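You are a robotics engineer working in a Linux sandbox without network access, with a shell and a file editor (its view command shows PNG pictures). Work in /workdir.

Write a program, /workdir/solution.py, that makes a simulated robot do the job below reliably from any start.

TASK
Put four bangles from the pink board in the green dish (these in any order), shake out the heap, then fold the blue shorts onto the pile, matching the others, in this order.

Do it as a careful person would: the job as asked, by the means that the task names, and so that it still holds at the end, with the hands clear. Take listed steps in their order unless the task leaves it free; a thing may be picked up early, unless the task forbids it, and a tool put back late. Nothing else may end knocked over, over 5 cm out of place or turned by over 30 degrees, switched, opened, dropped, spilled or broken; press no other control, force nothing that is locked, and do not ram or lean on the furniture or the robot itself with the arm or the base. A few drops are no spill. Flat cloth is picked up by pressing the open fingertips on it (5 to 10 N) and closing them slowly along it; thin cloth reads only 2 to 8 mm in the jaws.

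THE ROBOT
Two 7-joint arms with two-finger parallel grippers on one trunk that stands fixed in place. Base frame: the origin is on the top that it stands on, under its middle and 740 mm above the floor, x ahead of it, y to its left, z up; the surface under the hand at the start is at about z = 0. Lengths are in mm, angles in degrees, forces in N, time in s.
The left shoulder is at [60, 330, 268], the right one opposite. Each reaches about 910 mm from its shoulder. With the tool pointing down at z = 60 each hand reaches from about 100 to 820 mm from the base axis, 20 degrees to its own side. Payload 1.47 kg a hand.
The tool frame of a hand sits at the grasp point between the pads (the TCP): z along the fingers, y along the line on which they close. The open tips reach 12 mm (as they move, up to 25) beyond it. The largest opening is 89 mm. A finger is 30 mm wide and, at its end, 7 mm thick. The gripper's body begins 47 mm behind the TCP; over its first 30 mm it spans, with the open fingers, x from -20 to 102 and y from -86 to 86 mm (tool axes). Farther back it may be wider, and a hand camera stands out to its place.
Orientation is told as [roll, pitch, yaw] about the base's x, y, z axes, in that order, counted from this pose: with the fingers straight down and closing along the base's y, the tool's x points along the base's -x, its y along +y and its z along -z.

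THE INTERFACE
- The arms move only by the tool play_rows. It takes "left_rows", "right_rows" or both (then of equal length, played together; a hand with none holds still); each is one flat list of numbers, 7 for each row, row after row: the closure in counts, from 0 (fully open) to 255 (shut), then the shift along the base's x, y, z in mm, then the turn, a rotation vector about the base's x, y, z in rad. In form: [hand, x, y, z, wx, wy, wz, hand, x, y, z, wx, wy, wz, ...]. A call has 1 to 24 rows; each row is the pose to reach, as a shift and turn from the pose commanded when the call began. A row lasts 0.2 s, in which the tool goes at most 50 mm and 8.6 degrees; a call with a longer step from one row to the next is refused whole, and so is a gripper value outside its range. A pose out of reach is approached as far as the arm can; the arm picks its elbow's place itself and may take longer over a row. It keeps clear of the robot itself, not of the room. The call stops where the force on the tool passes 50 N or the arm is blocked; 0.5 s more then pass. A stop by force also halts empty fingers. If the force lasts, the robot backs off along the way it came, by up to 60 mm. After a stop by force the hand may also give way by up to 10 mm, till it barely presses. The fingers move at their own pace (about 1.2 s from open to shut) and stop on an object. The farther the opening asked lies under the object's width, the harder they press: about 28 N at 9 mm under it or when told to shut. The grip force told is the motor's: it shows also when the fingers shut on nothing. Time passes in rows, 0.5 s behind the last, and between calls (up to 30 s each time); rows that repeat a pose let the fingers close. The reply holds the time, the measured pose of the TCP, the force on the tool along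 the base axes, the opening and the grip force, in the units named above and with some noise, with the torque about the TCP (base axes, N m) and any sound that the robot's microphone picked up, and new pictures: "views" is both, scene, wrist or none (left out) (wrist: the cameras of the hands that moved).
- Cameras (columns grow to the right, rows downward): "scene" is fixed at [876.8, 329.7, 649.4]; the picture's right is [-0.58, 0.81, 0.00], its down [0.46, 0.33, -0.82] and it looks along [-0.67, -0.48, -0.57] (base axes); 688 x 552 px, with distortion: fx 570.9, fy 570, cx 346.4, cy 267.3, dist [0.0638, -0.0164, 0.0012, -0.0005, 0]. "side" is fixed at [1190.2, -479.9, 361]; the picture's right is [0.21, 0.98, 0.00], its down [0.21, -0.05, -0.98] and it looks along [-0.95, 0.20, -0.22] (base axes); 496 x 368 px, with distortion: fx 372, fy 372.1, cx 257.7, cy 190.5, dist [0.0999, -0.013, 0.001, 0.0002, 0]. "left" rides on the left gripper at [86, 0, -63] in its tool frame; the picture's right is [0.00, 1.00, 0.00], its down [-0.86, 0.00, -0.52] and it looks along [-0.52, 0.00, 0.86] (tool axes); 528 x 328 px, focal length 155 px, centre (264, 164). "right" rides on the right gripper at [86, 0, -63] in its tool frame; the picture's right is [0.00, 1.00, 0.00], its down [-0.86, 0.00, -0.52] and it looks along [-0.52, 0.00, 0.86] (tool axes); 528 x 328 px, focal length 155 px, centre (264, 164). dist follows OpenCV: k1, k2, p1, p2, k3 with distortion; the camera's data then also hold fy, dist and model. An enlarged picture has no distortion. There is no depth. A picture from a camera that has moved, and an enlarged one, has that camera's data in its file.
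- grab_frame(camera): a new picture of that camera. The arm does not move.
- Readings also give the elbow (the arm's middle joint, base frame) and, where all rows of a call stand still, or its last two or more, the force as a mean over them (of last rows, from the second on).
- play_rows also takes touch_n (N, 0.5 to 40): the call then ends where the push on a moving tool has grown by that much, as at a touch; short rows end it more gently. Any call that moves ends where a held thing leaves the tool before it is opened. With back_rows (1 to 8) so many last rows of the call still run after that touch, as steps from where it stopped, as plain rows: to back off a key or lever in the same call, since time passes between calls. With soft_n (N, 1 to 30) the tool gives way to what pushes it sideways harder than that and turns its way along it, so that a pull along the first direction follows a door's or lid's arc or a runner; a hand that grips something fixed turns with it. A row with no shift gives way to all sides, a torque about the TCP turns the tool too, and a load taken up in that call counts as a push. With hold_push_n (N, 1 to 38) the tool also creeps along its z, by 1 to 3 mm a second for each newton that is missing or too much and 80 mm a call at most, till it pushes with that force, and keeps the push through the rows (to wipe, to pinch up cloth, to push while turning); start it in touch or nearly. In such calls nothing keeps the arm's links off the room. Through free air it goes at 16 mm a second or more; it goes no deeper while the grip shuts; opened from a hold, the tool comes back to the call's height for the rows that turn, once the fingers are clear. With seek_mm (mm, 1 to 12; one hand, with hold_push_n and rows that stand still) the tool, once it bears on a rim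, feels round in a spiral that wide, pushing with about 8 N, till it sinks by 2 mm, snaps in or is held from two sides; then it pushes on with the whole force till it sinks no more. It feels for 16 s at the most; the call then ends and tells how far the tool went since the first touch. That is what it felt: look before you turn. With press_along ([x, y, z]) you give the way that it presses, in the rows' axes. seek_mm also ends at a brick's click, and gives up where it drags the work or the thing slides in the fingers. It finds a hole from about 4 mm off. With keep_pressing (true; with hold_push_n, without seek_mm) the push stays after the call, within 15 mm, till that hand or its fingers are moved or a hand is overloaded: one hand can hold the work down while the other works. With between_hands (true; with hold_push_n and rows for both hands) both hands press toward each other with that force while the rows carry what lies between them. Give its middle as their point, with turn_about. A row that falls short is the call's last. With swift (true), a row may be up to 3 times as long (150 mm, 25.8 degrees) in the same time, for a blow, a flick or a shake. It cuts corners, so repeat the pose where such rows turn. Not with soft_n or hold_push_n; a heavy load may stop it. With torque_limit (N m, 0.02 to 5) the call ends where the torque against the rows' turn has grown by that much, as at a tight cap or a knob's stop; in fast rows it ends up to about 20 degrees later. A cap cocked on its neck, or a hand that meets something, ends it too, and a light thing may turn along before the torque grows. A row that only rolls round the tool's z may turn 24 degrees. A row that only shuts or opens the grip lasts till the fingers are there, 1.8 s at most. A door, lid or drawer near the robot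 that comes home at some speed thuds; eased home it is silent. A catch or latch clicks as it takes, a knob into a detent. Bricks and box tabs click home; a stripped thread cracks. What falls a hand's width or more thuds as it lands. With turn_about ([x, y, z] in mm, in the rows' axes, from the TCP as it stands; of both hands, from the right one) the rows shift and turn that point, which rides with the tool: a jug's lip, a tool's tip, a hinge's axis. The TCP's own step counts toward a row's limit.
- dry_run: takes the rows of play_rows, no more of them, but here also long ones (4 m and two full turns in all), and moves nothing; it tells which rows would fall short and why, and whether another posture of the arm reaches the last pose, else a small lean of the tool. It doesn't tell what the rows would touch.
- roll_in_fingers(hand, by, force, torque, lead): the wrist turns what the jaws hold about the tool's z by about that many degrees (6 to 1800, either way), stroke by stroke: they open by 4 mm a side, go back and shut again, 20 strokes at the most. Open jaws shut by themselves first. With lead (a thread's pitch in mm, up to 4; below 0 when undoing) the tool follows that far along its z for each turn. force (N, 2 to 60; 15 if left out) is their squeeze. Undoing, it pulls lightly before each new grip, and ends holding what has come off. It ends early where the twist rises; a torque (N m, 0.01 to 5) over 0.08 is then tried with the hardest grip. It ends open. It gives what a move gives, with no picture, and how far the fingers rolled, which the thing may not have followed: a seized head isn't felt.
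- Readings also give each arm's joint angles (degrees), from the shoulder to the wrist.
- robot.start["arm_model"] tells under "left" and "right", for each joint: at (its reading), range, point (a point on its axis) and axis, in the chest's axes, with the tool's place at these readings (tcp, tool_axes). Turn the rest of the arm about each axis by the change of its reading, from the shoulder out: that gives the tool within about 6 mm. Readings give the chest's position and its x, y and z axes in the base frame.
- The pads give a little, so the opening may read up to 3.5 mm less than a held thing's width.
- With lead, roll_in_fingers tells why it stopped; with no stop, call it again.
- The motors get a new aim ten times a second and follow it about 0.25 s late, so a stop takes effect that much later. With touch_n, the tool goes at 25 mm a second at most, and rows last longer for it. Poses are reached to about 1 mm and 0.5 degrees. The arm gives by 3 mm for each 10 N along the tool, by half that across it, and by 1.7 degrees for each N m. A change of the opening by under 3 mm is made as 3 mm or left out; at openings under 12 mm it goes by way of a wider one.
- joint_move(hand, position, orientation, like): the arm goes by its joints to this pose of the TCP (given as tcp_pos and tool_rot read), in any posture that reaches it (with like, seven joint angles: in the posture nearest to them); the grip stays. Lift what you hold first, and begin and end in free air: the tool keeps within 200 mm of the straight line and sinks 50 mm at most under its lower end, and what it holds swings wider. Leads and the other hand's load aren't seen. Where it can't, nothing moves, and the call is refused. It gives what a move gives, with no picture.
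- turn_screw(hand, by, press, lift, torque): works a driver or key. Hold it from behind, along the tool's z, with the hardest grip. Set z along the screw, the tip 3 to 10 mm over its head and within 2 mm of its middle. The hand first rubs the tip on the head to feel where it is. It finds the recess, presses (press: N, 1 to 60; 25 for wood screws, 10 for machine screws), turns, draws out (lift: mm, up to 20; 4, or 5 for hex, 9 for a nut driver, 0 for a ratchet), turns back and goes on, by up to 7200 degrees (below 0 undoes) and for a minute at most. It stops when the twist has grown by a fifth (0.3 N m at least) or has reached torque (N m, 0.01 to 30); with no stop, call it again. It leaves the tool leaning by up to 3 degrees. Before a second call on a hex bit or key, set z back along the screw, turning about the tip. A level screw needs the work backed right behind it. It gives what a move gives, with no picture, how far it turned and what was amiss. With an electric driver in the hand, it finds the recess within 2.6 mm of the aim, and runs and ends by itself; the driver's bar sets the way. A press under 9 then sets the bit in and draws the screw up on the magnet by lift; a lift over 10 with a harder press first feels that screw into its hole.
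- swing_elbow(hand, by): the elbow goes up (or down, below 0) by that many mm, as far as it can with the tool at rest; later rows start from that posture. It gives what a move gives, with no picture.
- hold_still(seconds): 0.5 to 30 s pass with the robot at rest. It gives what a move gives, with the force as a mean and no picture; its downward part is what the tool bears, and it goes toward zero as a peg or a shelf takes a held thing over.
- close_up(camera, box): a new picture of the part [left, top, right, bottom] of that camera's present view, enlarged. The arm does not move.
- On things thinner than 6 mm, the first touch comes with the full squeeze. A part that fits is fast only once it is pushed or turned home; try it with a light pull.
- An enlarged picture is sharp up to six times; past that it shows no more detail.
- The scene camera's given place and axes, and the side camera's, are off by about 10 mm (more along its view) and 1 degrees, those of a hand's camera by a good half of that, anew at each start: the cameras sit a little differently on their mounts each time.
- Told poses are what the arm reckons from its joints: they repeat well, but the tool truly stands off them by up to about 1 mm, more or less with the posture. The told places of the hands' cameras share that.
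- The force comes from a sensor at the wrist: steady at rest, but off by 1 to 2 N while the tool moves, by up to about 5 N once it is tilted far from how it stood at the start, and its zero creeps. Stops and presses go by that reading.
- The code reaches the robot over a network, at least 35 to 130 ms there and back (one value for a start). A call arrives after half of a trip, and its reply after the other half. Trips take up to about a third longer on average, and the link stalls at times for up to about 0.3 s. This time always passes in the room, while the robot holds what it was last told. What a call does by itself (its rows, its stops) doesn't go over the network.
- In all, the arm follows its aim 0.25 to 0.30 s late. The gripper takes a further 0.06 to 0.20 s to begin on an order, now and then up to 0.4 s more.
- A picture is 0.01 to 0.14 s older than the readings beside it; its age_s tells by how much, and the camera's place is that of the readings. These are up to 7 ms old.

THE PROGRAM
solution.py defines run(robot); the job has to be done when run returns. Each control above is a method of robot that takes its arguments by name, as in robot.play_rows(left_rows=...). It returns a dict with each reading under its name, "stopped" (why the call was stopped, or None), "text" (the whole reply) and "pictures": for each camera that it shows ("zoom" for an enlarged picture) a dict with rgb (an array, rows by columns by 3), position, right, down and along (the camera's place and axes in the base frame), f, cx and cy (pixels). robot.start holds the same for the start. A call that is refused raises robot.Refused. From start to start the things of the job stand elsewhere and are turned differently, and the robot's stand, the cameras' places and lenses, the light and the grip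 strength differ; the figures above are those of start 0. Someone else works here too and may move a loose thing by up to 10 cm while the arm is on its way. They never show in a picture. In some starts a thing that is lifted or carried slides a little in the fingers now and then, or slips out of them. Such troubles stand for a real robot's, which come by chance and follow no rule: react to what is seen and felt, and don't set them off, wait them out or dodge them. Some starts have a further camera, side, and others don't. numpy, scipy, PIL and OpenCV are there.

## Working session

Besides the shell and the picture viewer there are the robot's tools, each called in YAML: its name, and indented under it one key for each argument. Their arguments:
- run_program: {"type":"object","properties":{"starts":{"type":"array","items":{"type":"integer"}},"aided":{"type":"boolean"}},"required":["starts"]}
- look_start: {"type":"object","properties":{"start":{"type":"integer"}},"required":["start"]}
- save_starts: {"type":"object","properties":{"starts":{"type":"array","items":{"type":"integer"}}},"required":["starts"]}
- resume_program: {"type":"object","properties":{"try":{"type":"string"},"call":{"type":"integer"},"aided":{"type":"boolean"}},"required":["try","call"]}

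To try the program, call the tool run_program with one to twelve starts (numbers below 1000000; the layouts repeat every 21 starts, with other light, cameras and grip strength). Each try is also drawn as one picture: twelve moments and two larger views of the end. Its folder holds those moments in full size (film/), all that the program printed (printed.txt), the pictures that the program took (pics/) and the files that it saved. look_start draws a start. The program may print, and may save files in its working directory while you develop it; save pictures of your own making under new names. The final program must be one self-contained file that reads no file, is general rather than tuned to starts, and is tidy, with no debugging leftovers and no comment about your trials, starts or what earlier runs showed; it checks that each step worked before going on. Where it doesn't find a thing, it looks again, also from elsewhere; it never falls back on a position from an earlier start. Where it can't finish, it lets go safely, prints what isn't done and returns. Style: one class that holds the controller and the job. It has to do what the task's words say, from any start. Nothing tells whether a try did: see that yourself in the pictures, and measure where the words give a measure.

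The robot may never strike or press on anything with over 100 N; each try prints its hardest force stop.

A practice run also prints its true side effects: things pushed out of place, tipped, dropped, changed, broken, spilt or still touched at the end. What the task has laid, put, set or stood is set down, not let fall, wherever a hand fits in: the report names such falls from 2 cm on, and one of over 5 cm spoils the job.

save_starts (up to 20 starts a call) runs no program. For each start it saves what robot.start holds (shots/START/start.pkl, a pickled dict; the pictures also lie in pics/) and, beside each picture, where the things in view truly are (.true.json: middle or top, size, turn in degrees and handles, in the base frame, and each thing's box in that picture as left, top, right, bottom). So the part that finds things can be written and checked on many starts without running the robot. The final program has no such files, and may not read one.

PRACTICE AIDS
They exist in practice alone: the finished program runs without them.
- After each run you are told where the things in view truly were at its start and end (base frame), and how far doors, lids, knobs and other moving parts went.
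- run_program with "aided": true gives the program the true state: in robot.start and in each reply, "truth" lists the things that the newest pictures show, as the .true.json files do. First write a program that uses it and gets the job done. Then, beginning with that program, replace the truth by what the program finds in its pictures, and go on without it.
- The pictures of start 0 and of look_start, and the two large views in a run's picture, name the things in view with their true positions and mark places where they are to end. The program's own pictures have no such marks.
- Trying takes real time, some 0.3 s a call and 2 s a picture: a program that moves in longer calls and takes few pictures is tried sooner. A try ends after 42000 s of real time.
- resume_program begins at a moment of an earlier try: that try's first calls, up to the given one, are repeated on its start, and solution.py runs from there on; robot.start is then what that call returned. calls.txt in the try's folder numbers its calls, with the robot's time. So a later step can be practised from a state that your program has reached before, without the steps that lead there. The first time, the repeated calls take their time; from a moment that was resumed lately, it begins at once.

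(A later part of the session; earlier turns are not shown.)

```bash
cd /workdir && sed -n 1,560p src/job.py
```

```text
"""Put the bangles in the dish, shake out the shorts and fold them onto the pile.

Lengths are in mm and angles in degrees, in the robot's base frame.
"""
from itertools import combinations

import cv2
import numpy as np
from scipy.ndimage import minimum_filter1d
from scipy.optimize import least_squares
from scipy.spatial.transform import Rotation

HANDS = ("left", "right")
SHOULDER = {"left": np.array([60.0, 330.0]), "right": np.array([60.0, -330.0])}
DOWN = np.diag([-1.0, 1.0, -1.0])
UP = np.array([0.0, 0.0, 1.0])
OPEN = 89.0
TABLE_FRONT = 600.0
HANGER = np.array([420.0, -420.0, 630.0])

BANGLES = 4
RING_RADIUS = 26.5
RING_HEIGHT = 14.0
DISH_SIDE = 145.0
DISH_RIM = 30.0
PILE_TOP = 43.0
PILE_LENGTH = 280.0
PILE_WIDTH = 319.0
WAIST = 375.0
WAISTBAND = 37.0
RISE = 285.0
BITE = 40.0


def unit(angle):
    return np.array([np.cos(np.radians(angle)), np.sin(np.radians(angle)), 0.0])


def heading(vector):
    return float(np.degrees(np.arctan2(vector[1], vector[0])))


def wrap(angle, middle=0.0, period=360.0):
    return (angle - middle + period / 2) % period + middle - period / 2


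def at(point, z):
    return np.array([point[0], point[1], z], float)


def apart(a, b):
    return float(np.hypot(a[0] - b[0], a[1] - b[1]))


def tool(spin, lean=0.0, toward=0.0):
    """A hand pointing down, turned by spin, its fingers then leant toward a heading."""
    tilt = Rotation.from_rotvec(unit(toward - 90) * np.radians(lean))
    return (tilt * Rotation.from_euler("z", spin, degrees=True)).as_matrix() @ DOWN


class Job:
    def __init__(self, robot):
        self.robot = robot
        self.now = robot.start
        self.opening = {hand: OPEN for hand in HANDS}
        self.mount = {hand: np.zeros(6) for hand in HANDS}
        self.white = {}
        self.dish = None
        self.stored = []
        self.pile = None
        self.let_go = None

    # Readings

    def position(self, hand):
        return np.array(self.now[hand + "_tcp_pos"], float)

    def rotation(self, hand):
        turn = Rotation.from_euler("xyz", self.now[hand + "_tool_rot"], degrees=True)
        return turn.as_matrix() @ DOWN

    def spin(self, hand):
        """A hand's turn about the vertical, within the range of its wrist."""
        bearing = heading(self.position(hand)[:2] - SHOULDER[hand])
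        return wrap(heading(self.rotation(hand)[:, 1]) - 90, bearing + 180)

    def force(self, hand):
        return np.array(self.now[hand + "_force"], float)

    def gap(self, hand):
        return self.now[hand + "_finger_gap"]

    def holds(self, hand):
        return self.opening[hand] == 0 and self.gap(hand) > 0.8

    def require_hold(self, *hands):
        for hand in hands:
            if not self.holds(hand):
                raise RuntimeError(f"the {hand} hand holds nothing")

    # Motion

    @staticmethod
    def counts(opening):
        return float(np.clip(255 * (1 - opening / OPEN), 0, 255))

    @staticmethod
    def between(start, goal, step, turn):
        """Poses from start to goal, for the same hands, no more than step and turn apart."""
        spans = {hand: (goal[hand][0] - p, Rotation.from_matrix(goal[hand][1] @ r.T).as_rotvec())
                 for hand, (p, r) in start.items()}
        count = max(max(np.linalg.norm(shift) / step, np.degrees(np.linalg.norm(w)) / turn)
                    for shift, w in spans.values())
        count = max(1, int(np.ceil(count)))
        return [{hand: (start[hand][0] + shift * k / count,
                        Rotation.from_rotvec(w * k / count).as_matrix() @ start[hand][1])
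                 for hand, (shift, w) in spans.items()} for k in range(1, count + 1)]

    def poses(self, hands):
        return {hand: (self.position(hand), self.rotation(hand)) for hand in hands}

    def play(self, poses, **options):
        rows = {}
        for hand, (p0, r0) in self.poses(poses[0]).items():
            rows[hand + "_rows"] = [
                float(value) for pose in poses
                for value in (self.counts(self.opening[hand]), *(pose[hand][0] - p0),
                              *Rotation.from_matrix(pose[hand][1] @ r0.T).as_rotvec())]
        self.now = self.robot.play_rows(views="none", **rows, **options)
        return self.now["stopped"]

    def follow(self, waypoints, step=48.0, rest=0, **options):
        """Go through waypoints, each a dict of hand: (position, rotation or None).

        With touch_n, tell whether something was touched; any other stop is an error.
        """
        last = self.poses(waypoints[0])
        path = []
        for waypoint in waypoints:
            goal = {hand: (np.array(p, float), last[hand][1] if r is None else r)
                    for hand, (p, r) in waypoint.items()}
            path += self.between(last, goal, step, 8.3)
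            last = goal
        path += [last] * rest
        while path:
            bridge = self.between(self.poses(last), path[0], 49.5, 8.5)[:-1][:12]
            count = 24 - len(bridge)
            if len(bridge) == 12:
                raise RuntimeError("a pose is out of reach")
            stopped = self.play(bridge + path[:count], **options)
            if stopped and "touch_n" in options and "changed by" in stopped:
                return True
            if stopped:
                raise RuntimeError(stopped)
            path = path[count:]
        return False

    def move(self, hand, position, rotation=None, **options):
        return self.follow([{hand: (position, rotation)}], **options)

    def shift(self, hand, by, **options):
        return self.move(hand, self.position(hand) + by, **options)

    def travel(self, hand, position, spin, lean=0.0, toward=0.0, rest=1):
        """Go through free air to a pose, ending with the elbow up and the wrist unflipped."""
        rotation = tool(spin, lean, toward)
        joints = self.now[hand + "_joint angles"]
        if abs(joints[2]) > 20 or abs(joints[4]) > 80 or joints[5] < 10 or joints[1] < -30:
            self.by_joints(hand, position, spin, rotation)
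        self.follow(self.turning_way(hand, position, spin, lean, toward), rest=rest)
        if abs(self.now[hand + "_joint angles"][2]) > 40:
            self.by_joints(hand, position, spin, rotation)

    def by_joints(self, hand, position, spin, rotation):
        bearing = heading(np.array(position[:2]) - SHOULDER[hand])
        sign = 1 if hand == "right" else -1
        like = [sign * bearing, 0, 0, 110, 0, 70, sign * wrap(bearing + 180 - spin)]
        angles = Rotation.from_matrix(rotation @ DOWN).as_euler("xyz", degrees=True)
        try:
            self.now = self.robot.joint_move(hand=hand, position=[float(v) for v in position],
                                             orientation=angles.tolist(), like=like)
        except self.robot.Refused as refusal:
            print("going straight, as the joint move was refused:", refusal)

    def turning_way(self, hand, position, spin, lean=0.0, toward=0.0):
        """Waypoints to a pose which turn the hand the way round that its wrist allows."""
        way = [{hand: (position, tool(spin, lean, toward))}]
        if abs(spin - self.spin(hand)) > 150:
            halfway = tool((spin + self.spin(hand)) / 2, lean, toward)
            way.insert(0, {hand: ((self.position(hand) + position) / 2, halfway)})
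        return way

    def jaws(self, hands, opening, **options):
        self.opening.update({hand: opening for hand in hands})
        self.play([self.poses(hands)], **options)

    def shut(self, hands, **options):
        """Close the jaws on cloth, and afresh where they stall before the grip is firm."""
        slack = list(hands)
        for attempt in range(7):
            if attempt:
                self.jaws(slack, max(self.gap(hand) for hand in slack) + 7)
            for opening in (4.0, 0.0):
                self.jaws(slack, opening, **options)
            slack = [hand for hand in slack if self.now[hand + "_grasp_force"] < 14]
            if not slack:
                return

    def pinch(self, targets, opening, height=0.0, inward=0.0):
        """Press the open fingertips on cloth and gather it; targets is hand: (point, rotation).

        A hand that catches too little tries again, shifted by inward.
        """
        for _ in range(3):
            self.opening.update({hand: opening for hand in targets})
            self.follow([{hand: (at(p, height + self.ground(p) + z), r) for hand, (p, r) in targets.items()}
                         for z in (100, 56)], step=40)
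            for hand, (point, rotation) in targets.items():
                if apart(self.position(hand), point) > 12:
                    raise RuntimeError(f"the {hand} hand does not reach the cloth")
                if not self.move(hand, at(point, 4), rotation, step=10, touch_n=4):
                    raise RuntimeError(f"the {hand} hand felt no cloth")
            self.shut(list(targets), hold_push_n=7, press_along=[0, 0, -1])
            targets = {hand: (p + inward, r) for hand, (p, r) in targets.items() if self.gap(hand) < 2.2}
            if not targets:
                return
            self.jaws(list(targets), 14.0)
        raise RuntimeError("the fingers catch no cloth")

    # Pictures

    def view(self, hand, around=None, size=None):
        """A picture of a hand's camera, enlarged to size mm around a point if one is given."""
        whole = self.balanced(self.robot.grab_frame(camera=hand)["pictures"][hand], hand)
        if around is None:
            return whole
        half = whole["focal"] * size / 2 / np.linalg.norm(around - whole["origin"])
        limit = np.array(whole["rgb"].shape[1::-1])
        middle = np.clip(self.pixels(whole, around), 20, limit - 20)
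        box = [*np.maximum(middle - half, 0), *np.minimum(middle + half, limit)]
        reply = self.robot.close_up(camera=hand, box=[int(v) for v in box])
        return self.balanced(reply["pictures"]["zoom"], hand)

    def balanced(self, picture, hand):
        """A picture with its camera's data, scaled so that the table is a grey of 1."""
        rgb = picture["rgb"].astype(np.float32)
        smooth = cv2.blur(rgb, (5, 5))[::4, ::4].reshape(-1, 3) + 1
        light = smooth.mean(axis=1)
        bright = light > 0.45 * np.percentile(light, 95)
        light, tints = light[bright], (smooth / light[:, None])[bright]
        white = self.white.setdefault(hand, np.median(tints, axis=0))
        grey = np.abs(tints - white).sum(axis=1) < 0.08
        if grey.mean() > 0.15:
            white, light = np.median(tints[grey], axis=0), light[grey]
        return {"rgb": rgb / (white * np.median(light)).astype(np.float32), "hand": hand,
                "origin": np.array(picture["position"], float),
                "axes": np.array([picture[k] for k in ("right", "down", "along")], float).T,
                "focal": picture["f"], "centre": np.array([picture["cx"], picture["cy"]])}

    def camera(self, view):
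        """The camera's place and axes, with what is known about its mount put right."""
        mount = self.mount[view["hand"]]
        turn = Rotation.from_rotvec(np.radians(mount[3:])).as_matrix()
        return view["origin"] + view["axes"] @ mount[:3], view["axes"] @ turn

    def pixels(self, view, points):
        origin, axes = self.camera(view)
        local = (np.asarray(points) - origin) @ axes
        return view["centre"] + view["focal"] * local[..., :2] / np.maximum(local[..., 2:], 1e-3)

    def rays(self, view, pixels):
        origin, axes = self.camera(view)
        local = (np.asarray(pixels, float) - view["centre"]) / view["focal"]
        rays = np.concatenate([local, np.ones_like(local[..., :1])], axis=-1) @ axes.T
        return origin, rays / np.linalg.norm(rays, axis=-1, keepdims=True)

    def sample(self, view, points):
        pixels = self.pixels(view, points).astype(np.float32)
        return cv2.remap(view["rgb"], pixels, None, cv2.INTER_LINEAR)

    def plan(self, view, middle, reach, z):
        """The level plane at height z, a pixel to the mm, x along the rows; and its first point."""
        first = np.array(middle[:2], float) - reach
        x, y = np.meshgrid(*(np.arange(2 * reach) + c for c in first))
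        return self.sample(view, np.stack([x, y, np.full_like(x, z)], axis=-1)), first

    @staticmethod
    def colours(image, blur=1.0):
        """Brightness, and the shares by which green exceeds blue and red."""
        red, green, blue = cv2.split(cv2.GaussianBlur(image, (0, 0), blur))
        total = red + green + blue + 0.15
        return total / 3, (green - blue) / total, (green - red) / total

    @classmethod
    def denim(cls, image):
        light, over_blue, over_red = cls.colours(image)
        return (light > 0.13) & (over_red - over_blue > 0.065) & (over_blue < -0.02)

    @staticmethod
    def border(mask, least):
        """The outline of a mask's largest patch in steps of a pixel; None if under least pixels."""
        found = cv2.findContours(mask.astype(np.uint8), cv2.RETR_EXTERNAL, cv2.CHAIN_APPROX_NONE)[0]
        largest = max(found, key=cv2.contourArea, default=None)
        if largest is None or cv2.contourArea(largest) < least:
            return None
        points = largest[:, 0].astype(float)
        points = sum(np.roll(points, k, axis=0) for k in (-1, 0, 1)) / 3
        length = np.cumsum(np.linalg.norm(points - np.roll(points, 1, axis=0), axis=1))
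        marks = np.arange(length[-1])
        return np.stack([np.interp(marks, length, p, period=length[-1]) for p in points.T], axis=1)

    @staticmethod
    def corners(outline, span, widest):
        """The indices and angles of an outline's convex corners."""
        back, ahead = ((np.roll(outline, k, axis=0) - outline)[:, :2] @ [1, 1j] for k in (span, -span))
        angles = np.angle(ahead * back.conj(), deg=True) % 360
        sharpest = angles == minimum_filter1d(angles, 2 * span + 1, mode="wrap")
        indices = np.flatnonzero(sharpest & (angles < widest))
        return indices, angles[indices]

    def overlook(self, point, height, spin=180.0, size=None):
        """Look down on a point with the right hand's camera, clear of its fingers."""
        outward = at(point, 0) - 68 * unit(spin - 180) - at(SHOULDER["right"], 0)
        place = at(SHOULDER["right"], height) + outward * max(1, 260 / np.linalg.norm(outward))
        self.opening["right"] = OPEN
        self.travel("right", place, spin, 14, spin - 180)
        return self.view("right", None if size is None else at(point, 0), size)

    # The things on the board

    def find_rings(self, view, middle, reach):
        """The middles of the golden rings; what belongs to one ring does not count toward another."""
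        image, first = self.plan(view, middle, reach, RING_HEIGHT)
        light, over_blue, over_red = self.colours(image)
        gold = np.clip((over_blue - 0.045) / 0.04, 0, 1) * (light > 0.2) * (over_red < 0.01)
        gold = gold.astype(np.float32)
        off = np.abs(np.hypot(*np.mgrid[-40:41, -40:41]) - RING_RADIUS)
        line, band = (kernel / kernel.sum() for kernel in (1.0 * (off < 0.6), np.exp(-off ** 2 / 50)))
        hollow = cv2.blur(gold, (11, 11)) < 0.5
        rings = []
        while True:
            wide = cv2.dilate(gold, cv2.getStructuringElement(cv2.MORPH_ELLIPSE, (9, 9)))
            match, closed = (cv2.filter2D(source, -1, kernel, borderType=cv2.BORDER_CONSTANT)
                             for source, kernel in ((gold, band), (wide, line)))
            match *= hollow & (closed > 0.7)
            if match.max() < 0.15:
                return [ring for ring in rings if ring[0] < TABLE_FRONT]
            place = cv2.minMaxLoc(match)[3]
            rings.append(at(first + place, RING_HEIGHT))
            cv2.circle(gold, place, int(RING_RADIUS), 0, 11)
            hollow[max(place[1] - 14, 0):place[1] + 15, max(place[0] - 14, 0):place[0] + 15] = False

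    def find_dish(self, view, middle, reach):
        """The middle of the dish's rim and the heading of a side."""
        image, first = self.plan(view, middle, reach, DISH_RIM)
        light, over_blue, over_red = self.colours(image)
        green = ((over_red > 0.035) & (over_blue > -0.005) & (light > 0.16)).astype(np.uint8)
        green = cv2.morphologyEx(green, cv2.MORPH_OPEN, np.ones((3, 3), np.uint8))
        count, labels = cv2.connectedComponents(cv2.dilate(green, np.ones((25, 25), np.uint8)))
        for label in range(1, count):
            points = np.argwhere((labels == label) & (green > 0))[:, ::-1].astype(np.float32)
            centre, sides, angle = cv2.minAreaRect(points)
            if all(DISH_SIDE - 12 < side < DISH_SIDE + 25 for side in sides):
                return at(first + centre, DISH_RIM), wrap(angle, 0, 90)
        return None

    def find_pile(self, view, middle, reach):
        """The corner where the top garment's two folds meet, and the heading of its long edge."""
        image, first = self.plan(view, middle, reach, PILE_TOP - 5)
        light, over_blue, over_red = self.colours(image, 2.0)
        cream = (light > 0.6) & (over_blue > 0.014) & (over_red > -0.04) & (over_red < 0.01)
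        cream = cv2.morphologyEx(cream.astype(np.uint8), cv2.MORPH_OPEN, np.ones((15, 15), np.uint8))
        outline = self.border(cream, 45000)
        if outline is None:
            return None
        outline = outline + first
        angle = wrap(cv2.minAreaRect(outline.astype(np.float32))[2], 0, 90)
        for _ in range(3):
            along, across = outline @ unit(angle)[:2], outline @ unit(angle + 90)[:2]
            front, side = np.percentile(along, 95), np.percentile(across, 5)
            on_front = (along > front - 14) & (across > side + 25) & (across < side + 210)
            on_side = (across < side + 14) & (along < front - 25) & (along > front - 240)
            if min(on_front.sum(), on_side.sum()) < 90:
                return None
            slopes = (np.polyfit(along[on_side], across[on_side], 1)[0],
                      -np.polyfit(across[on_front], along[on_front], 1)[0])
            point = (np.median(along[on_front]) * unit(angle)
                     + np.median(across[on_side]) * unit(angle + 90))
            angle += np.degrees(np.mean(slopes))
        return at(point, PILE_TOP - 5), angle

    def calibrate(self, views):
        """Fit the right camera's mount so that several views agree on the things of the board."""
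        marks, sightings = [], []
        for view in views:
            things = self.find_dish(view, (450, -80), 400), self.find_pile(view, (260, 0), 340)
            for point in self.find_rings(view, (450, -120), 340) + [t[0] for t in things if t]:
                known = [k for k, mark in enumerate(marks) if np.linalg.norm(mark - point) < 30]
                if not known:
                    marks.append(point)
                sightings.append((view, known[0] if known else len(marks) - 1, self.pixels(view, point)))
        if not sightings:
            return
        marks = np.array(marks)

        def misfit(x):
            self.mount["right"], places = x[:6], x[6:].reshape(-1, 3)
            errors = [(self.pixels(view, places[k]) - pixel) / view["focal"] * 300
                      for view, k, pixel in sightings]
            return np.concatenate([*errors, x[:6] / [5, 5, 10, 0.7, 0.7, 0.7], (places - marks)[:, 2] / 3])

        start = np.concatenate([self.mount["right"], marks.ravel()])
        self.mount["right"] = least_squares(misfit, start, loss="soft_l1", f_scale=1.5, max_nfev=15).x[:6]

    # The shorts in the pictures

    def cloth_outline(self, view, middle, reach, z=8.0):
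        """The outline of the shorts, which lie z above the table or the pile."""
        image, first = self.plan(view, middle, reach, z)
        outline = self.border(self.denim(image), 4000)
        if outline is None:
            return None
        outline = np.column_stack([outline + first, np.zeros(len(outline))])
        origin = self.camera(view)[0]
        raised = outline + (at(origin, 0) - outline) * PILE_TOP / (origin[2] - z)
        return np.where(self.ground(raised)[:, None] > 0, raised, outline)

    def ground(self, points):
        """The height of the pile's top where points lie over it, and 0 elsewhere."""
        if self.pile is None:
            return np.zeros(np.shape(points)[:-1])
        corner, angle = self.pile
        along, across = ((np.asarray(points) - corner) @ unit(angle + a) for a in (180, 90))
        return PILE_TOP * ((along > -10) & (along < PILE_LENGTH + 10) & (across > -10) & (across < PILE_WIDTH))

    def band_likeness(self, view, tip, along, inward):
        """How much the cloth beside an edge looks like the waistband: stitched, and smooth else."""
        s, t = np.meshgrid(np.arange(12.0, 62.0), np.arange(5.0, WAISTBAND + 15))
        strip = self.sample(view, at(tip, 8) + s[..., None] * along + t[..., None] * inward)
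        if self.denim(strip).mean() < 0.9:
            return -2.0
        light = np.log(strip.sum(axis=2) + 0.05)
        above, line, below = light[20:-8], light[24:-4], light[28:]
        stitching = np.minimum(np.clip(above - line, -0.1, 0.1).mean(axis=1),
                               np.clip(below - line, -0.1, 0.1).mean(axis=1)).max()
        shading = np.ptp(np.percentile(cv2.medianBlur(light[:36], 5), [4, 96]))
        return min(stitching / 0.02, 1.5) - max(shading - 0.15, 0) / 0.15

    def waist_corners(self, view, outline):
        """Corners as (likeness to the waist's, tip, way of the waist, way of the side), best first."""
        found = []
        for index, angle in zip(*self.corners(outline, 18, 130)):
            for sign in (1, -1):
                around = np.roll(outline, -index, axis=0)
                waist, side = around[sign * np.arange(8, 66)], around[-sign * np.arange(8, 30)]
                along = unit(heading(waist[-15:].mean(axis=0) - waist[:15].mean(axis=0)))
                inward = np.cross(UP, along)
                inward *= np.sign((side[-1] - around[0]) @ inward)
                tip = np.median(waist @ inward) * inward + np.median(side @ along) * along
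                beside = np.array([[tip - 14 * along + 20 * inward, tip + 20 * along - 14 * inward]])
                if self.sample(view, beside).mean(axis=2).min() > 0.4:
                    likeness = (self.band_likeness(view, tip, along, inward)
                                + np.exp(-np.ptp(waist @ inward) / 5) - abs(angle - 95) / 40)
                    found.append((likeness, tip, along, inward))
        return sorted(found, key=lambda corner: -corner[0])

    def find_free_corner(self, views):
        """The waist's other corner, where the silhouettes of the hanging shorts agree on a tip."""
        top = self.position("right")
        sights = []
        for view in views:
            outline = self.border(self.denim(view["rgb"]) & (view["rgb"].mean(axis=2) < 1), 1500)
            if outline is None:
                continue
            distance = np.linalg.norm(view["origin"] - top + WAIST * UP)
            indices, angles = self.corners(outline, max(5, int(18 * view["focal"] / distance)), 140)
            tips = outline[indices]
            inside = np.all((tips > 4) & (tips < np.array(view["rgb"].shape[1::-1]) - 5), axis=1)
            if inside.any():
                sights.append((*self.rays(view, tips[inside]), np.minimum((160 - angles[inside]) / 60, 1)))
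        best, corner = 1.0, None
        for (a, first, _), (b, second, _) in combinations(sights, 2):
            for ray in first:
                for other in second:
                    s, t = np.linalg.lstsq(np.stack([ray, -other], axis=1), b - a, rcond=None)[0]
                    point = (a + s * ray + b + t * other) / 2
                    if not (WAIST - 55 < top[2] - point[2] < WAIST + 5 and 40 < apart(point, top) < 160
                            and ray @ other < 0.96):
                        continue
                    support = sum(
                        np.max(weights * np.exp(-np.sum(np.cross(rays, point - origin) ** 2, axis=1) / 250))
                        for origin, rays, weights in sights)
                    if support > best:
                        best, corner = support, point
        return corner

    @staticmethod
    def in_seam_terms(outline, waist, angle):
        """An outline in two columns: down the middle seam from the waist, and to the seam's left."""
        return (outline - waist) @ np.array([unit(angle), unit(angle + 90)]).T

    def find_seam(self, view, waist):
        """A point and the heading of the stitched line that runs forward from about the waist's middle."""
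        levels, offsets = np.arange(50.0, 250.0, 2), np.arange(-64.0, 64.0)
        best = (0.0, None, None)
        for angle in range(-22, 23):
            points = at(waist, 4) + levels[:, None, None] * unit(angle) + offsets[:, None] * unit(angle + 90)
            light = np.log(cv2.blur(self.sample(view, points).sum(axis=2), (1, 5)) + 0.05)
            darkness = np.minimum(light[:, :-8], light[:, 8:]) - light[:, 4:-4]
            score = np.clip(darkness, -0.02, 0.03).mean(axis=0)
            if score.max() > best[0]:
                best = score.max(), waist + offsets[4 + score.argmax()] * unit(angle + 90), angle
        return best[1:] if best[0] > 0.008 else None

    def measure_open(self, view):
        """The waist's middle, the seam's heading and the outline in their terms, or None."""
        outline = self.cloth_outline(view, (380, -380), 450)
        if outline is None:
            return None
        rear = np.percentile(outline[:, 0], 8)
        right, left = self.sides(outline, rear + 70)
        seam = self.find_seam(view, np.array([rear, (left - right) / 2, 0]))
        if seam is None:
            return None
        waist, angle = seam
        along, across = self.in_seam_terms(outline, waist, angle).T
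        on_waist = (np.abs(across) < 50) & (along < 100)
        if on_waist.sum() < 50:
            return None
        waist = waist + np.median(along[on_waist]) * unit(angle)
        shape = self.in_seam_terms(outline, waist, angle)
        if min(self.sides(shape, 40)) < 135 or min(self.sides(shape, RISE + 50)) < 180:
            return None
        return waist, angle, shape

    @staticmethod
    def sides(shape, level):
        """How far an outline in the seam's terms reaches to the right and to the left at a level."""
        beyond = shape[:, 0] > level
        cut = shape[beyond != np.roll(beyond, 1), 1]
        return (-cut.min(), cut.max()) if len(cut) else (0.0, 0.0)

    @staticmethod
    def between_legs(shape, lowest):
        """The lowest level at which the fingers span the gap between the legs; its middle and width."""
        contour = shape.astype(np.float32)
        for level in np.arange(lowest, RISE, -10):
            bare = [across for across in range(-70, 71)
                    if cv2.pointPolygonTest(contour, (float(level), across), False) < 0]
            if len(bare) < 68:
                return level, np.mean(bare or [0]), len(bare)
        raise RuntimeError("the legs lie too far apart")

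    def measure_halved(self, view):
        """Where the cross fold meets the middle fold, that fold's heading and the width, or None."""
        outline = self.cloth_outline(view, (380, -330), 400, z=15.0)
        if outline is None:
            return None
        rear = np.percentile(outline[:, 0], 3)
        cuts = [outline[np.abs(outline[:, 0] - rear - s) < 3] for s in range(40, 290, 20)]
```

```bash
cd /workdir && sed -n 560,1120p src/job.py
```

```text
        cuts = [outline[np.abs(outline[:, 0] - rear - s) < 3] for s in range(40, 290, 20)]
        if min(len(cut) for cut in cuts) < 2:
            return None
        edge = np.array([cut[cut[:, 1].argmin()] for cut in cuts])
        angle = np.degrees(np.arctan(np.polyfit(edge[:, 0], edge[:, 1], 1)[0]))
        relative = outline - edge.mean(axis=0)
        along, across = relative @ unit(angle), relative @ unit(angle + 90)
        on_waist = (along < -60) & (across > 25) & (across < WAIST / 2 - 35)
        if on_waist.sum() < 50:
            return None
        fold = np.median(along[on_waist]) + PILE_LENGTH
        cut, band = (across[np.abs(along - s) < 8] for s in (fold, fold - PILE_LENGTH + 30))
        if min(len(cut), len(band)) < 2 or not (220 < np.ptp(cut) < 320 and 120 < np.ptp(band) < 235):
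            return None
        return edge.mean(axis=0) + fold * unit(angle) + cut.min() * unit(angle + 90), angle, np.ptp(cut)

    def measure_folded(self, view):
        """How far the shorts reach beyond the pile's front, rear, right and left edges, or None."""
        corner, angle = self.pile
        image, first = self.plan(view, corner, 450, PILE_TOP + 10)
        outline = self.border(self.denim(image), 4000)
        if outline is None:
            return None
        along, across = self.in_seam_terms(np.insert(outline + first, 2, 0, axis=1), corner, angle).T
        return np.array([along.max(), -PILE_LENGTH - along.min(), -across.min(), across.max() - PILE_WIDTH])

    # The bangles

    def survey(self, first):
        """Look over the board from several places; give the bangles that lie outside the dish."""
        places = [((420, -270), 300, 150), ((370, 30), 380, 190), ((480, -50), 220, 260)]
        views = [self.overlook(*place) for place in places]
        if first:
            self.calibrate(views)
        self.locate_pile(views)
        sighted = [dish for dish in (self.find_dish(view, (450, -80), 400) for view in views) if dish]
        if not sighted:
            raise RuntimeError("the dish is not in sight")
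        self.dish = sighted[0]
        self.inspect_dish()
        loose = []
        for view in views:
            for ring in self.find_rings(view, (380, -200), 450):
                if not self.in_dish(ring) and all(apart(ring, other) > 35 for other in loose):
                    loose.append(ring)
        return loose

    def locate_pile(self, views):
        sighted = [pile for pile in (self.find_pile(view, (260, 0), 340) for view in views) if pile]
        if sighted:
            self.pile = tuple(np.median(part, axis=0) for part in zip(*sighted))

    def in_dish(self, point, margin=0.0):
        middle, angle = self.dish
        return max(abs((point - middle) @ unit(angle + a)) for a in (0, 90)) < DISH_SIDE / 2 - margin

    def seated(self, ring):
        """Whether a bangle lies flat in the dish and leaves room there for the others."""
        return self.in_dish(ring, RING_RADIUS + 2) and apart(ring, self.dish[0]) > 25

    def inspect_dish(self):
        """Look at the dish from right above it, and note where bangles lie in it."""
        for height in (170, 300):
            spin = wrap(heading(self.dish[0][:2] - SHOULDER["right"]) + 180, 180)
            view = self.overlook(self.dish[0], height, spin, size=1.8 * height)
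            dish = self.find_dish(view, self.dish[0], 220)
            if dish:
                self.dish = dish
                self.stored = [ring - dish[0] for ring in self.find_rings(view, dish[0], 120)
                               if self.in_dish(ring)]
                return
        raise RuntimeError("the dish is not where it was")

    def clearance(self, point, rings):
        """The distance from a point to the nearest thing on the board."""
        boxes = [(*self.dish, [DISH_SIDE / 2, DISH_SIDE / 2])]
        if self.pile:
            corner, angle = self.pile
            middle = corner - PILE_LENGTH / 2 * unit(angle) + PILE_WIDTH / 2 * unit(angle + 90)
            boxes.append((middle, angle, [PILE_LENGTH / 2 + 12, PILE_WIDTH / 2 + 12]))
        gaps = [apart(point, ring) - RING_RADIUS - 3 for ring in rings]
        for middle, angle, half in boxes:
            local = np.abs([(point - middle) @ unit(angle + a) for a in (0, 90)])
            gaps.append(np.linalg.norm(np.maximum(local - half, 0)))
        return min(gaps)

    def take_bangle(self, ring, rings, side, spin):
        """Pinch a bangle's wall; side is where the hand is to be of it once it is turned to spin."""
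        for _ in range(3):
            others = [other for other in rings if apart(other, ring) > 35]
            bearing = heading(ring[:2] - SHOULDER["right"])
            turn = max((t for t in range(-180, 180, 15) if 25 < spin + t - bearing < 335),
                       key=lambda t: min(self.clearance(ring + 50 * unit(side + t), others), 34) - abs(t) / 40)
            self.opening["right"] = 30.0
            self.travel("right", at(ring + RING_RADIUS * unit(side + turn), 105), spin + turn)
            rings = [seen for seen in self.find_rings(self.view("right"), ring, 170) if not self.seated(seen)]
            expected, ring = ring, min(rings, key=lambda seen: apart(seen, ring), default=None)
            if ring is None:
                return False
            if apart(ring, expected) < 12:
                break
        else:
            return False
        wall = ring + RING_RADIUS * unit(side + turn)
        self.move("right", at(wall, 56), step=30)
        self.move("right", at(wall, 16), step=10, touch_n=3)
        if self.position("right")[2] < 38:
            self.shift("right", 7 * UP)
            self.jaws(["right"], 0.0)
        self.move("right", at(wall, 80), step=30)
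        return self.holds("right")

    def set_bangle(self, cell, spin):
        """Set the held bangle down in the corner of the dish that lies at heading cell."""
        for _ in range(3):
            middle, angle = self.dish
            turn = wrap(angle + 45 - cell, 0, 90)
            place = middle + (46 - RING_RADIUS) * unit(cell + turn)
            self.follow(self.turning_way("right", at(place, 80), spin + turn), rest=1)
            self.require_hold("right")
            dish = self.find_dish(self.view("right"), middle, 220)
            if not dish or apart(dish[0], middle) > 16:
                self.shift("right", 130 * UP, rest=1)
                dish = self.find_dish(self.view("right"), middle, 260)
                self.shift("right", -130 * UP)
            if not dish or apart(dish[0], middle) < 16:
                break
            self.dish = dish
        for nudge in (0, -5, 5, 0):
            spot = place + nudge * unit(cell + turn)
            self.move("right", at(spot, 70))
            self.move("right", at(spot, 24), step=7, touch_n=3)
            if self.position("right")[2] < 48:
                break
        self.jaws(["right"], 20.0)
        self.move("right", at(spot, 100), step=40)

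    def store_bangles(self):
        loose = self.survey(first=True)
        for count in range(5 * BANGLES):
            middle, angle = self.dish
            stored = [middle + offset for offset in self.stored]
            astray = [ring for ring in stored if not self.seated(ring) and count < 3 * BANGLES]
            if len(stored) >= BANGLES and not astray:
                return
            if not astray and not loose:
                loose = self.survey(first=False)
                continue
            ring = astray[0] if astray else loose.pop(int(np.argmin([apart(ring, middle) for ring in loose])))
            cell = max((angle + a for a in (45, 135, -45, -135)), key=lambda a: min(
                [apart(middle + 46 * unit(a), other) for other in stored if other is not ring] + [55]))
            spin = wrap(cell - 90, 215, 180)
            try:
                if self.take_bangle(ring, loose, cell + 180, spin):
                    self.set_bangle(cell, spin)
            except (RuntimeError, self.robot.Refused) as trouble:
                print("with a bangle:", trouble)
                self.release("right")
            self.inspect_dish()
        raise RuntimeError(f"only {len(self.stored)} bangles are in the dish")

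    # The shorts

    def find_shorts(self):
        """A view of the shorts from right above them, and their outline in it."""
        for middle in ((230, -640), (400, -400), (350, -50)):
            outline = self.cloth_outline(self.overlook(middle, 420), middle, 450)
            if outline is not None:
                middle = (outline.min(axis=0) + outline.max(axis=0)) / 2
                size = np.ptp(outline, axis=0).max() + 120
                view = self.overlook(middle, np.clip(size - 80, 260, 440), size=size)
                outline = self.cloth_outline(view, middle, 420)
            if outline is not None:
                return view, outline
        raise RuntimeError("the shorts are not in sight")

    def within_reach(self, point):
        """Whether the right hand can pinch at a point without meeting anything else."""
        return (205 < apart(point, SHOULDER["right"]) < 700 and -100 < point[0] < TABLE_FRONT - 25
                and self.clearance(point, []) > 25)

    def corner_grips(self, view, outline, least):
        """Place, spin and handedness for pinching what may be an end of the waistband, best first."""
        grips = []
        for likeness, tip, along, down in self.waist_corners(view, outline):
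            spot = tip + (1 + BITE / 2) * along + 22 * down
            bearing = heading(spot[:2] - SHOULDER["right"])
            spin = np.clip(wrap(heading(-down), bearing + 180), bearing + 10, bearing + 350)
            if likeness > least and self.within_reach(spot):
                grips.append((spot, spin, np.sign(np.cross(down, along)[2])))
        return grips

    def pick_corner(self, view, outline):
        """Pinch an end of the waistband with the right hand; give its handedness, or 0 if none shows."""
        for spot, spin, _ in self.corner_grips(view, outline, least=0.8)[:3]:
            for _ in range(3):
                self.travel("right", at(spot, 150), spin)
                view = self.view("right", at(spot, 0), 300)
                outline = self.cloth_outline(view, spot, 200)
                grips = [] if outline is None else self.corner_grips(view, outline, least=1.15)
                if not grips:
                    break
                expected, (spot, spin, handed) = spot, grips[0]
                if apart(spot, expected) < 15:
                    self.pinch({"right": (spot, tool(spin))}, BITE, 20, inward=6 * handed * unit(spin - 90))
                    return handed
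        return 0

    def pick_anywhere(self, outline):
        """Pinch the shorts with the right hand, as far as may be from where it last let go of them."""
        middle = outline.mean(axis=0)
        contour = outline[:, :2].astype(np.float32)
        spots = [point + inset * unit(heading(middle - point)) for point in outline[::10] for inset in (32, 70)]
        spots = [spot for spot in spots if self.within_reach(spot)
                 and cv2.pointPolygonTest(contour, spot[:2].tolist(), True) > 20]
        away = middle if self.let_go is None else self.let_go
        spot = max(spots, key=lambda spot: apart(spot, away), default=middle)
        spin = heading(spot[:2] - SHOULDER["right"]) + 150
        self.travel("right", at(spot, 220), spin)
        self.pinch({"right": (spot, tool(spin))}, 50.0, 40)

    def lift(self, middle):
        """Draw the shorts straight up from where they lie, so that they come to hang uncurled."""
        bearing = heading(middle[:2] - SHOULDER["right"])
        above = at(SHOULDER["right"], 620 + self.ground(middle))
        above += np.clip(apart(middle, above), 350, 430) * unit(bearing)
        self.shift("right", 125 * UP + 30 * unit(heading(middle - self.position("right"))))
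        spin = np.clip(self.spin("right"), bearing + 10, bearing + 350)
        self.move("right", above, tool(spin, 25, bearing), step=40, rest=3)
        self.require_hold("right")

    def hang(self, spin):
        """Bring the hanging shorts in front of the left hand, and turn them to spin."""
        self.follow(self.turning_way("right", HANGER, spin, 25, 0), step=40)
        self.now = self.robot.hold_still(seconds=2.5)
        self.require_hold("right")

    def look_for_free_corner(self):
        self.opening["left"] = OPEN
        views = []
        for place, lean, toward in (((560, -245, 220), 100, -100), ((480, -180, 220), 100, -100),
                                    ((380, -170, 220), 100, -90)):
            self.move("left", place, tool(toward + 180, lean, toward), rest=1)
            views.append(self.view("left"))
        return self.find_free_corner(views)

    def take_free_corner(self, handed):
        """Sight the waistband's other end from the side, turn it toward the left hand and take it."""
        untried = [150 + handed * turn for turn in (-45, 10, 65, -100)]
        spin = untried.pop(0)
        for _ in range(8):
            self.hang(spin)
            corner = self.look_for_free_corner()
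            if corner is None:
                if not untried:
                    break
                spin = untried.pop(0)
                continue
            top = self.position("right")
            outward = wrap(heading(corner - top), 150)
            if abs(outward - 150) > 26:
                spin = np.clip(wrap(spin + 150 - outward, 180), 40, 325)
                continue
            self.hang(max(spin + 110 - outward, 0))
            corner = at(top + apart(corner, top) * unit(110), corner[2])
            ahead = unit(-78)
            self.follow([{"left": (corner + s * ahead + z * UP, tool(102, 108, -78))}
                         for s, z in ((-75, -30), (self.depth, -30), (self.depth, self.rise))], step=30, rest=1)
            self.shut(["left"])
            if self.holds("left"):
                return
            self.jaws(["left"], OPEN)
            self.shift("left", -120 * ahead)
        raise RuntimeError("the waistband's other end was not caught")

    def stretch_and_shake(self):
        """Draw the waistband taut between the hands and shake the shorts out."""
        self.follow([{"left": ((420, -280, 530), tool(90, 50, -90)),
                      "right": ((420, -590, 530), tool(180, 30, -30))}], step=40)
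        while self.force("right")[1] - self.force("left")[1] < 5:
            self.require_hold(*HANDS)
            if self.span() > WAIST + 30:
                raise RuntimeError("the hands do not hold the waistband's ends")
            self.shift("right", np.array([0, -12, 0]))
        if self.span() < WAIST - 70:
            raise RuntimeError("the hands do not hold the waistband's ends")
        poses = self.poses(HANDS)
        self.play([{hand: (p + [x, 0, z], r) for hand, (p, r) in poses.items()}
                   for x, z in ((30, 0), (-30, -40), (30, 0), (-30, -40), (0, 0), (0, 0))], swift=True)
        self.require_hold(*HANDS)

    def span(self):
        return float(np.linalg.norm(self.position("left") - self.position("right")))

    def lay_open(self):
        """Hang the shorts beyond the table's edge and draw them over it, waist first, past the dish."""
        angle = np.clip((self.dish[0][1] - 50) / 7, -7, -2)
        span = self.span() - 4
        end = np.array([188.0, -488.0, 0.0])

        def line(ahead, z, turned, left, right):
            middle = at(end + ahead * unit(angle) + span / 2 * unit(angle + 90), z)
            across = span / 2 * unit(turned + 90)
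            return {"left": (middle + across, tool(*left)), "right": (middle - across, tool(*right))}

        out = (110, 65, -50), (180, 35, -20)
        self.follow([line(462, 500, 0, *out)], step=40, rest=2)
        self.require_hold(*HANDS)
        last = line(0, 42, angle, (90, 18, -70), (180 + angle, 15, 165))
        if self.clearance(last["left"][0], []) < 45:
            last["left"][0][2] += PILE_TOP
        self.follow([line(482, 200, 0, *out), line(255, 130, angle, (100, 38, -65), (185, 10, 0)), last],
                    step=40)
        self.require_hold(*HANDS)
        self.jaws(HANDS, 50.0)
        self.follow([{"left": (self.position("left") + [10, 45, 130], None),
                      "right": (self.position("right") + [50, -20, 150], None)}])
        self.stand_by()

    def stand_by(self):
        self.opening["left"] = OPEN
        self.travel("left", (350, 130, 280), 150, rest=0)

    def park(self):
        self.opening["left"] = OPEN
        if apart(self.position("left"), (330, 330)) > 20:
            self.travel("left", (330, 330, 380), 60, rest=0)

    def halve(self, waist, angle, shape):
        """Lift the shorts by the waistband's middle and both legs' inner seams, and lay them halved."""
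        level, middle, gap = self.between_legs(shape, min(RISE + 115, TABLE_FRONT - 24 - waist[0]))
        legs = waist + level * unit(angle) + middle * unit(angle + 90)
        right, left = self.sides(shape, 40)
        band = (waist + max(30, 228 - waist[0]) * unit(angle)
                + np.clip((left - right) / 2 + 5, 0, 25) * unit(angle + 90))
        rotation = tool(180 + angle)
        self.opening.update(left=70.0, right=88.0)
        self.travel("right", at(legs, 130), 180 + angle, rest=0)
        self.close_gap(legs, rotation, gap)
        self.shift("right", 80 * UP)
        self.by_joints("right", (330, -660, 250), 180, rotation)
        self.move("left", at(band + [30, 120, 0], 130), rotation)
        self.pinch({"left": (band, rotation)}, 70.0)
        self.move("left", at(band, 40), tool(180 + angle, 24, angle - 90), step=20)
        self.move("right", at(legs, 130))
        self.pinch({"right": (legs, rotation)}, 88.0)
        length = apart(band, legs)

        def ridge(y, z, turned, left, right):
            point = np.array([232.0, y, z])
            return {"left": (point, tool(180 + turned, left, turned - 90)),
                    "right": (point + length * unit(turned), tool(180 + turned, right, turned + 90))}

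        self.follow([ridge(band[1] + 30, 180, angle, 25, 0), ridge(-170, 370, 0, 20, 0)], step=30, rest=2)
        self.require_hold(*HANDS)
        self.follow([ridge(-90, 310, 0, 15, 0), ridge(-215, 165, -3, 20, 15), ridge(-355, 62, -6, 30, 40)], step=25)
        self.require_hold(*HANDS)
        self.jaws(HANDS, 30.0)
        self.follow([{"left": (self.position("left") + [0, 35, 45], None),
                      "right": (self.position("right") + [0, -50, 40], None)},
                     {"left": (self.position("left") + [30, 200, 120], None),
                      "right": (self.position("right") + [0, -60, 200], None)}], step=30)
        self.stand_by()

    def touch(self, hand, point, rotation=None):
        """Lower a hand onto a point until it feels something."""
        self.move(hand, at(point, 56 + self.ground(point)), rotation, step=40)
        if not self.move(hand, at(point, 4), step=10, touch_n=4):
            raise RuntimeError(f"the {hand} hand felt no cloth")

    def close_gap(self, point, rotation, gap):
        """Draw the two legs together with a stroke of the right hand's fingers."""
        self.touch("right", point, rotation)
        self.jaws(["right"], max(80 - gap, 16), hold_push_n=6, press_along=[0, 0, -1])
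        self.jaws(["right"], self.opening["right"] + 4)
        self.move("right", at(point, 70))
        self.opening["right"] = 88.0

    def slide_aside(self, fold, angle, width):
        """Press on the halved shorts and slide them off the board, on which a pinch misses layers."""
        self.opening["right"] = 80.0
        spot = fold - 25 * unit(angle) + 28 * unit(angle + 90)
        self.travel("right", at(spot, 120), 90 + angle, rest=0)
        self.touch("right", spot)
        self.move("right", at((415, -500), self.position("right")[2]), tool(90), step=15,
                  hold_push_n=6, press_along=[0, 0, -1])
        self.jaws(["right"], OPEN)
        self.shift("right", 100 * UP)

    def fold_onto_pile(self, fold, angle, width):
        """Lift the halved shorts by the line of the cross fold and lay them on the pile."""
        inset, skew = 25.0, -2.0
        start = fold - 23 * unit(angle) + inset * unit(angle + 90)
        angle += skew
        spots = {"left": start + (width - inset - 48) * unit(angle + 90), "right": start}
        turns = {"left": tool(90 + angle, 22, angle - 90), "right": tool(90 + angle)}
        self.opening.update(left=85.0, right=85.0)
        self.travel("right", at(start, 160), 90 + angle, rest=0)
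        self.move("left", at(spots["left"], 130), turns["left"])
        self.pinch({hand: (spot, turns[hand]) for hand, spot in spots.items()}, 85.0)
        span = self.span() - 3

        def line(point, z, turned, lean):
            leant = tool(90 + turned, lean, 180 + turned)
            return {"left": (at(point + span * unit(turned + 90), z), leant), "right": (at(point, z), leant)}

        self.follow([line(start + [-30, 60, 0], 130, angle, 0), line((350, -300, 0), 355, angle, 0)], step=35)
        self.require_hold(*HANDS)
        corner, angle = self.pile
        ahead, turned = unit(angle), angle + skew
        front = corner + (inset + 9) * unit(angle + 90) - 19 * ahead
        rear = front - (PILE_LENGTH - 55) * ahead
        self.follow([line(rear + 110 * ahead, 360, turned, 25)], step=35)
        self.follow([line(rear, 340, turned, 50)], step=20, rest=5)
        self.require_hold(*HANDS)
        self.follow([line(rear, 278, turned, 50), line(front - 68 * ahead, 105, turned, 55),
                     line(front, 70, turned, 55)], step=25, rest=1)
        self.jaws(HANDS, 36.0)
        self.follow([{hand: (self.position(hand) + s * ahead + z * UP, None) for hand in HANDS}
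                     for s, z in ((55, 25), (60, 140))], step=20)
        self.park()

    def look_at_pile(self):
        corner, angle = self.pile or (np.array([380.0, -130.0, 0.0]), 0.0)
        return self.overlook(corner - 120 * unit(angle) + 140 * unit(angle + 90), 380, size=620)

    def put_down(self):
        """Lay out on the table what a hand still holds up of the shorts, and let go."""
        raised = [hand for hand in HANDS if self.holds(hand) and self.position(hand)[2] > 110]
        for hand in HANDS:
            if hand not in raised[-1:]:
                self.jaws([hand], 50.0)
                self.move(hand, at(self.position(hand), max(self.position(hand)[2], 200)))
        if raised == ["left"]:
            self.travel("right", (380, -720, 300), 150)
            self.follow([{"left": (place, tool(90, lean, -90))} for place, lean in
                         (((480, -300, 560), 60), ((540, -400, 420), 55), ((300, -330, 90), 35))], step=40)
        else:
            self.park()
        if "right" in raised:
            self.move("right", at(self.position("right"), max(self.position("right")[2], 450)), step=40)
            self.follow(self.turning_way("right", (435, -400, 680), 140, 35, 0), step=40, rest=5)
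            self.move("right", (-10, -680, 50), tool(100), step=40)
        for hand in raised[-1:]:
            self.let_go = self.position(hand)
            self.jaws([hand], 50.0)
            self.shift(hand, 150 * UP)
        self.park()

    def shake_out(self):
        """Find an end of the waistband, laying the shorts out anew till one shows, and shake them."""
        for _ in range(8):
            for _ in range(2):
                view, outline = self.find_shorts()
                middle = (outline.min(axis=0) + outline.max(axis=0)) / 2
                handed = self.pick_corner(view, outline)
                if handed:
                    self.let_go = None
                    self.lift(middle)
                    self.take_free_corner(handed)
                    return self.stretch_and_shake()
            self.pick_anywhere(outline)
            self.lift(middle)
            self.put_down()
        raise RuntimeError("no end of the waistband shows")

    def look_open(self):
        lying = self.measure_open(self.overlook((390, -340), 420, size=800))
        if lying is None:
            raise RuntimeError("the shorts do not lie open")
        return lying

    def look_halved(self):
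        halved = self.measure_halved(self.overlook((390, -370), 380, size=640))
        if halved is None:
            raise RuntimeError("the halves do not lie together")
        return halved

    def fold_once(self):
        self.shake_out()
        self.lay_open()
        self.halve(*self.look_open())
        self.slide_aside(*self.look_halved())
        self.fold_onto_pile(*self.look_halved())
        edges = self.measure_folded(self.look_at_pile())
        if edges is None or np.abs([*edges, edges[:2].sum(), edges[2:].sum()]).max() > 30:
            raise RuntimeError("the fold does not match the pile")

    def fold_shorts(self):
        if self.pile is None:
            self.locate_pile([self.look_at_pile()])
        if self.pile is None:
            raise RuntimeError("the pile is not in sight")
        for _ in range(self.attempts):
            try:
                return self.fold_once()
            except (RuntimeError, self.robot.Refused) as trouble:
                print("with the shorts:", trouble)
                self.put_down()
        raise RuntimeError("the shorts are not folded onto the pile")

    # The whole job

    def release(self, hand):
        """Lower what a hand holds until it rests, let go and rise."""
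        if self.holds(hand):
            self.move(hand, at(self.position(hand), 30), step=10, touch_n=3)
        self.jaws([hand], 30.0)
        self.move(hand, at(self.position(hand), max(self.position(hand)[2], 140)))

    def run(self):
        self.view("left")
        self.park()
        self.store_bangles()
        print(self.fold_shorts())


def run(robot):
    Job(robot).run()
```

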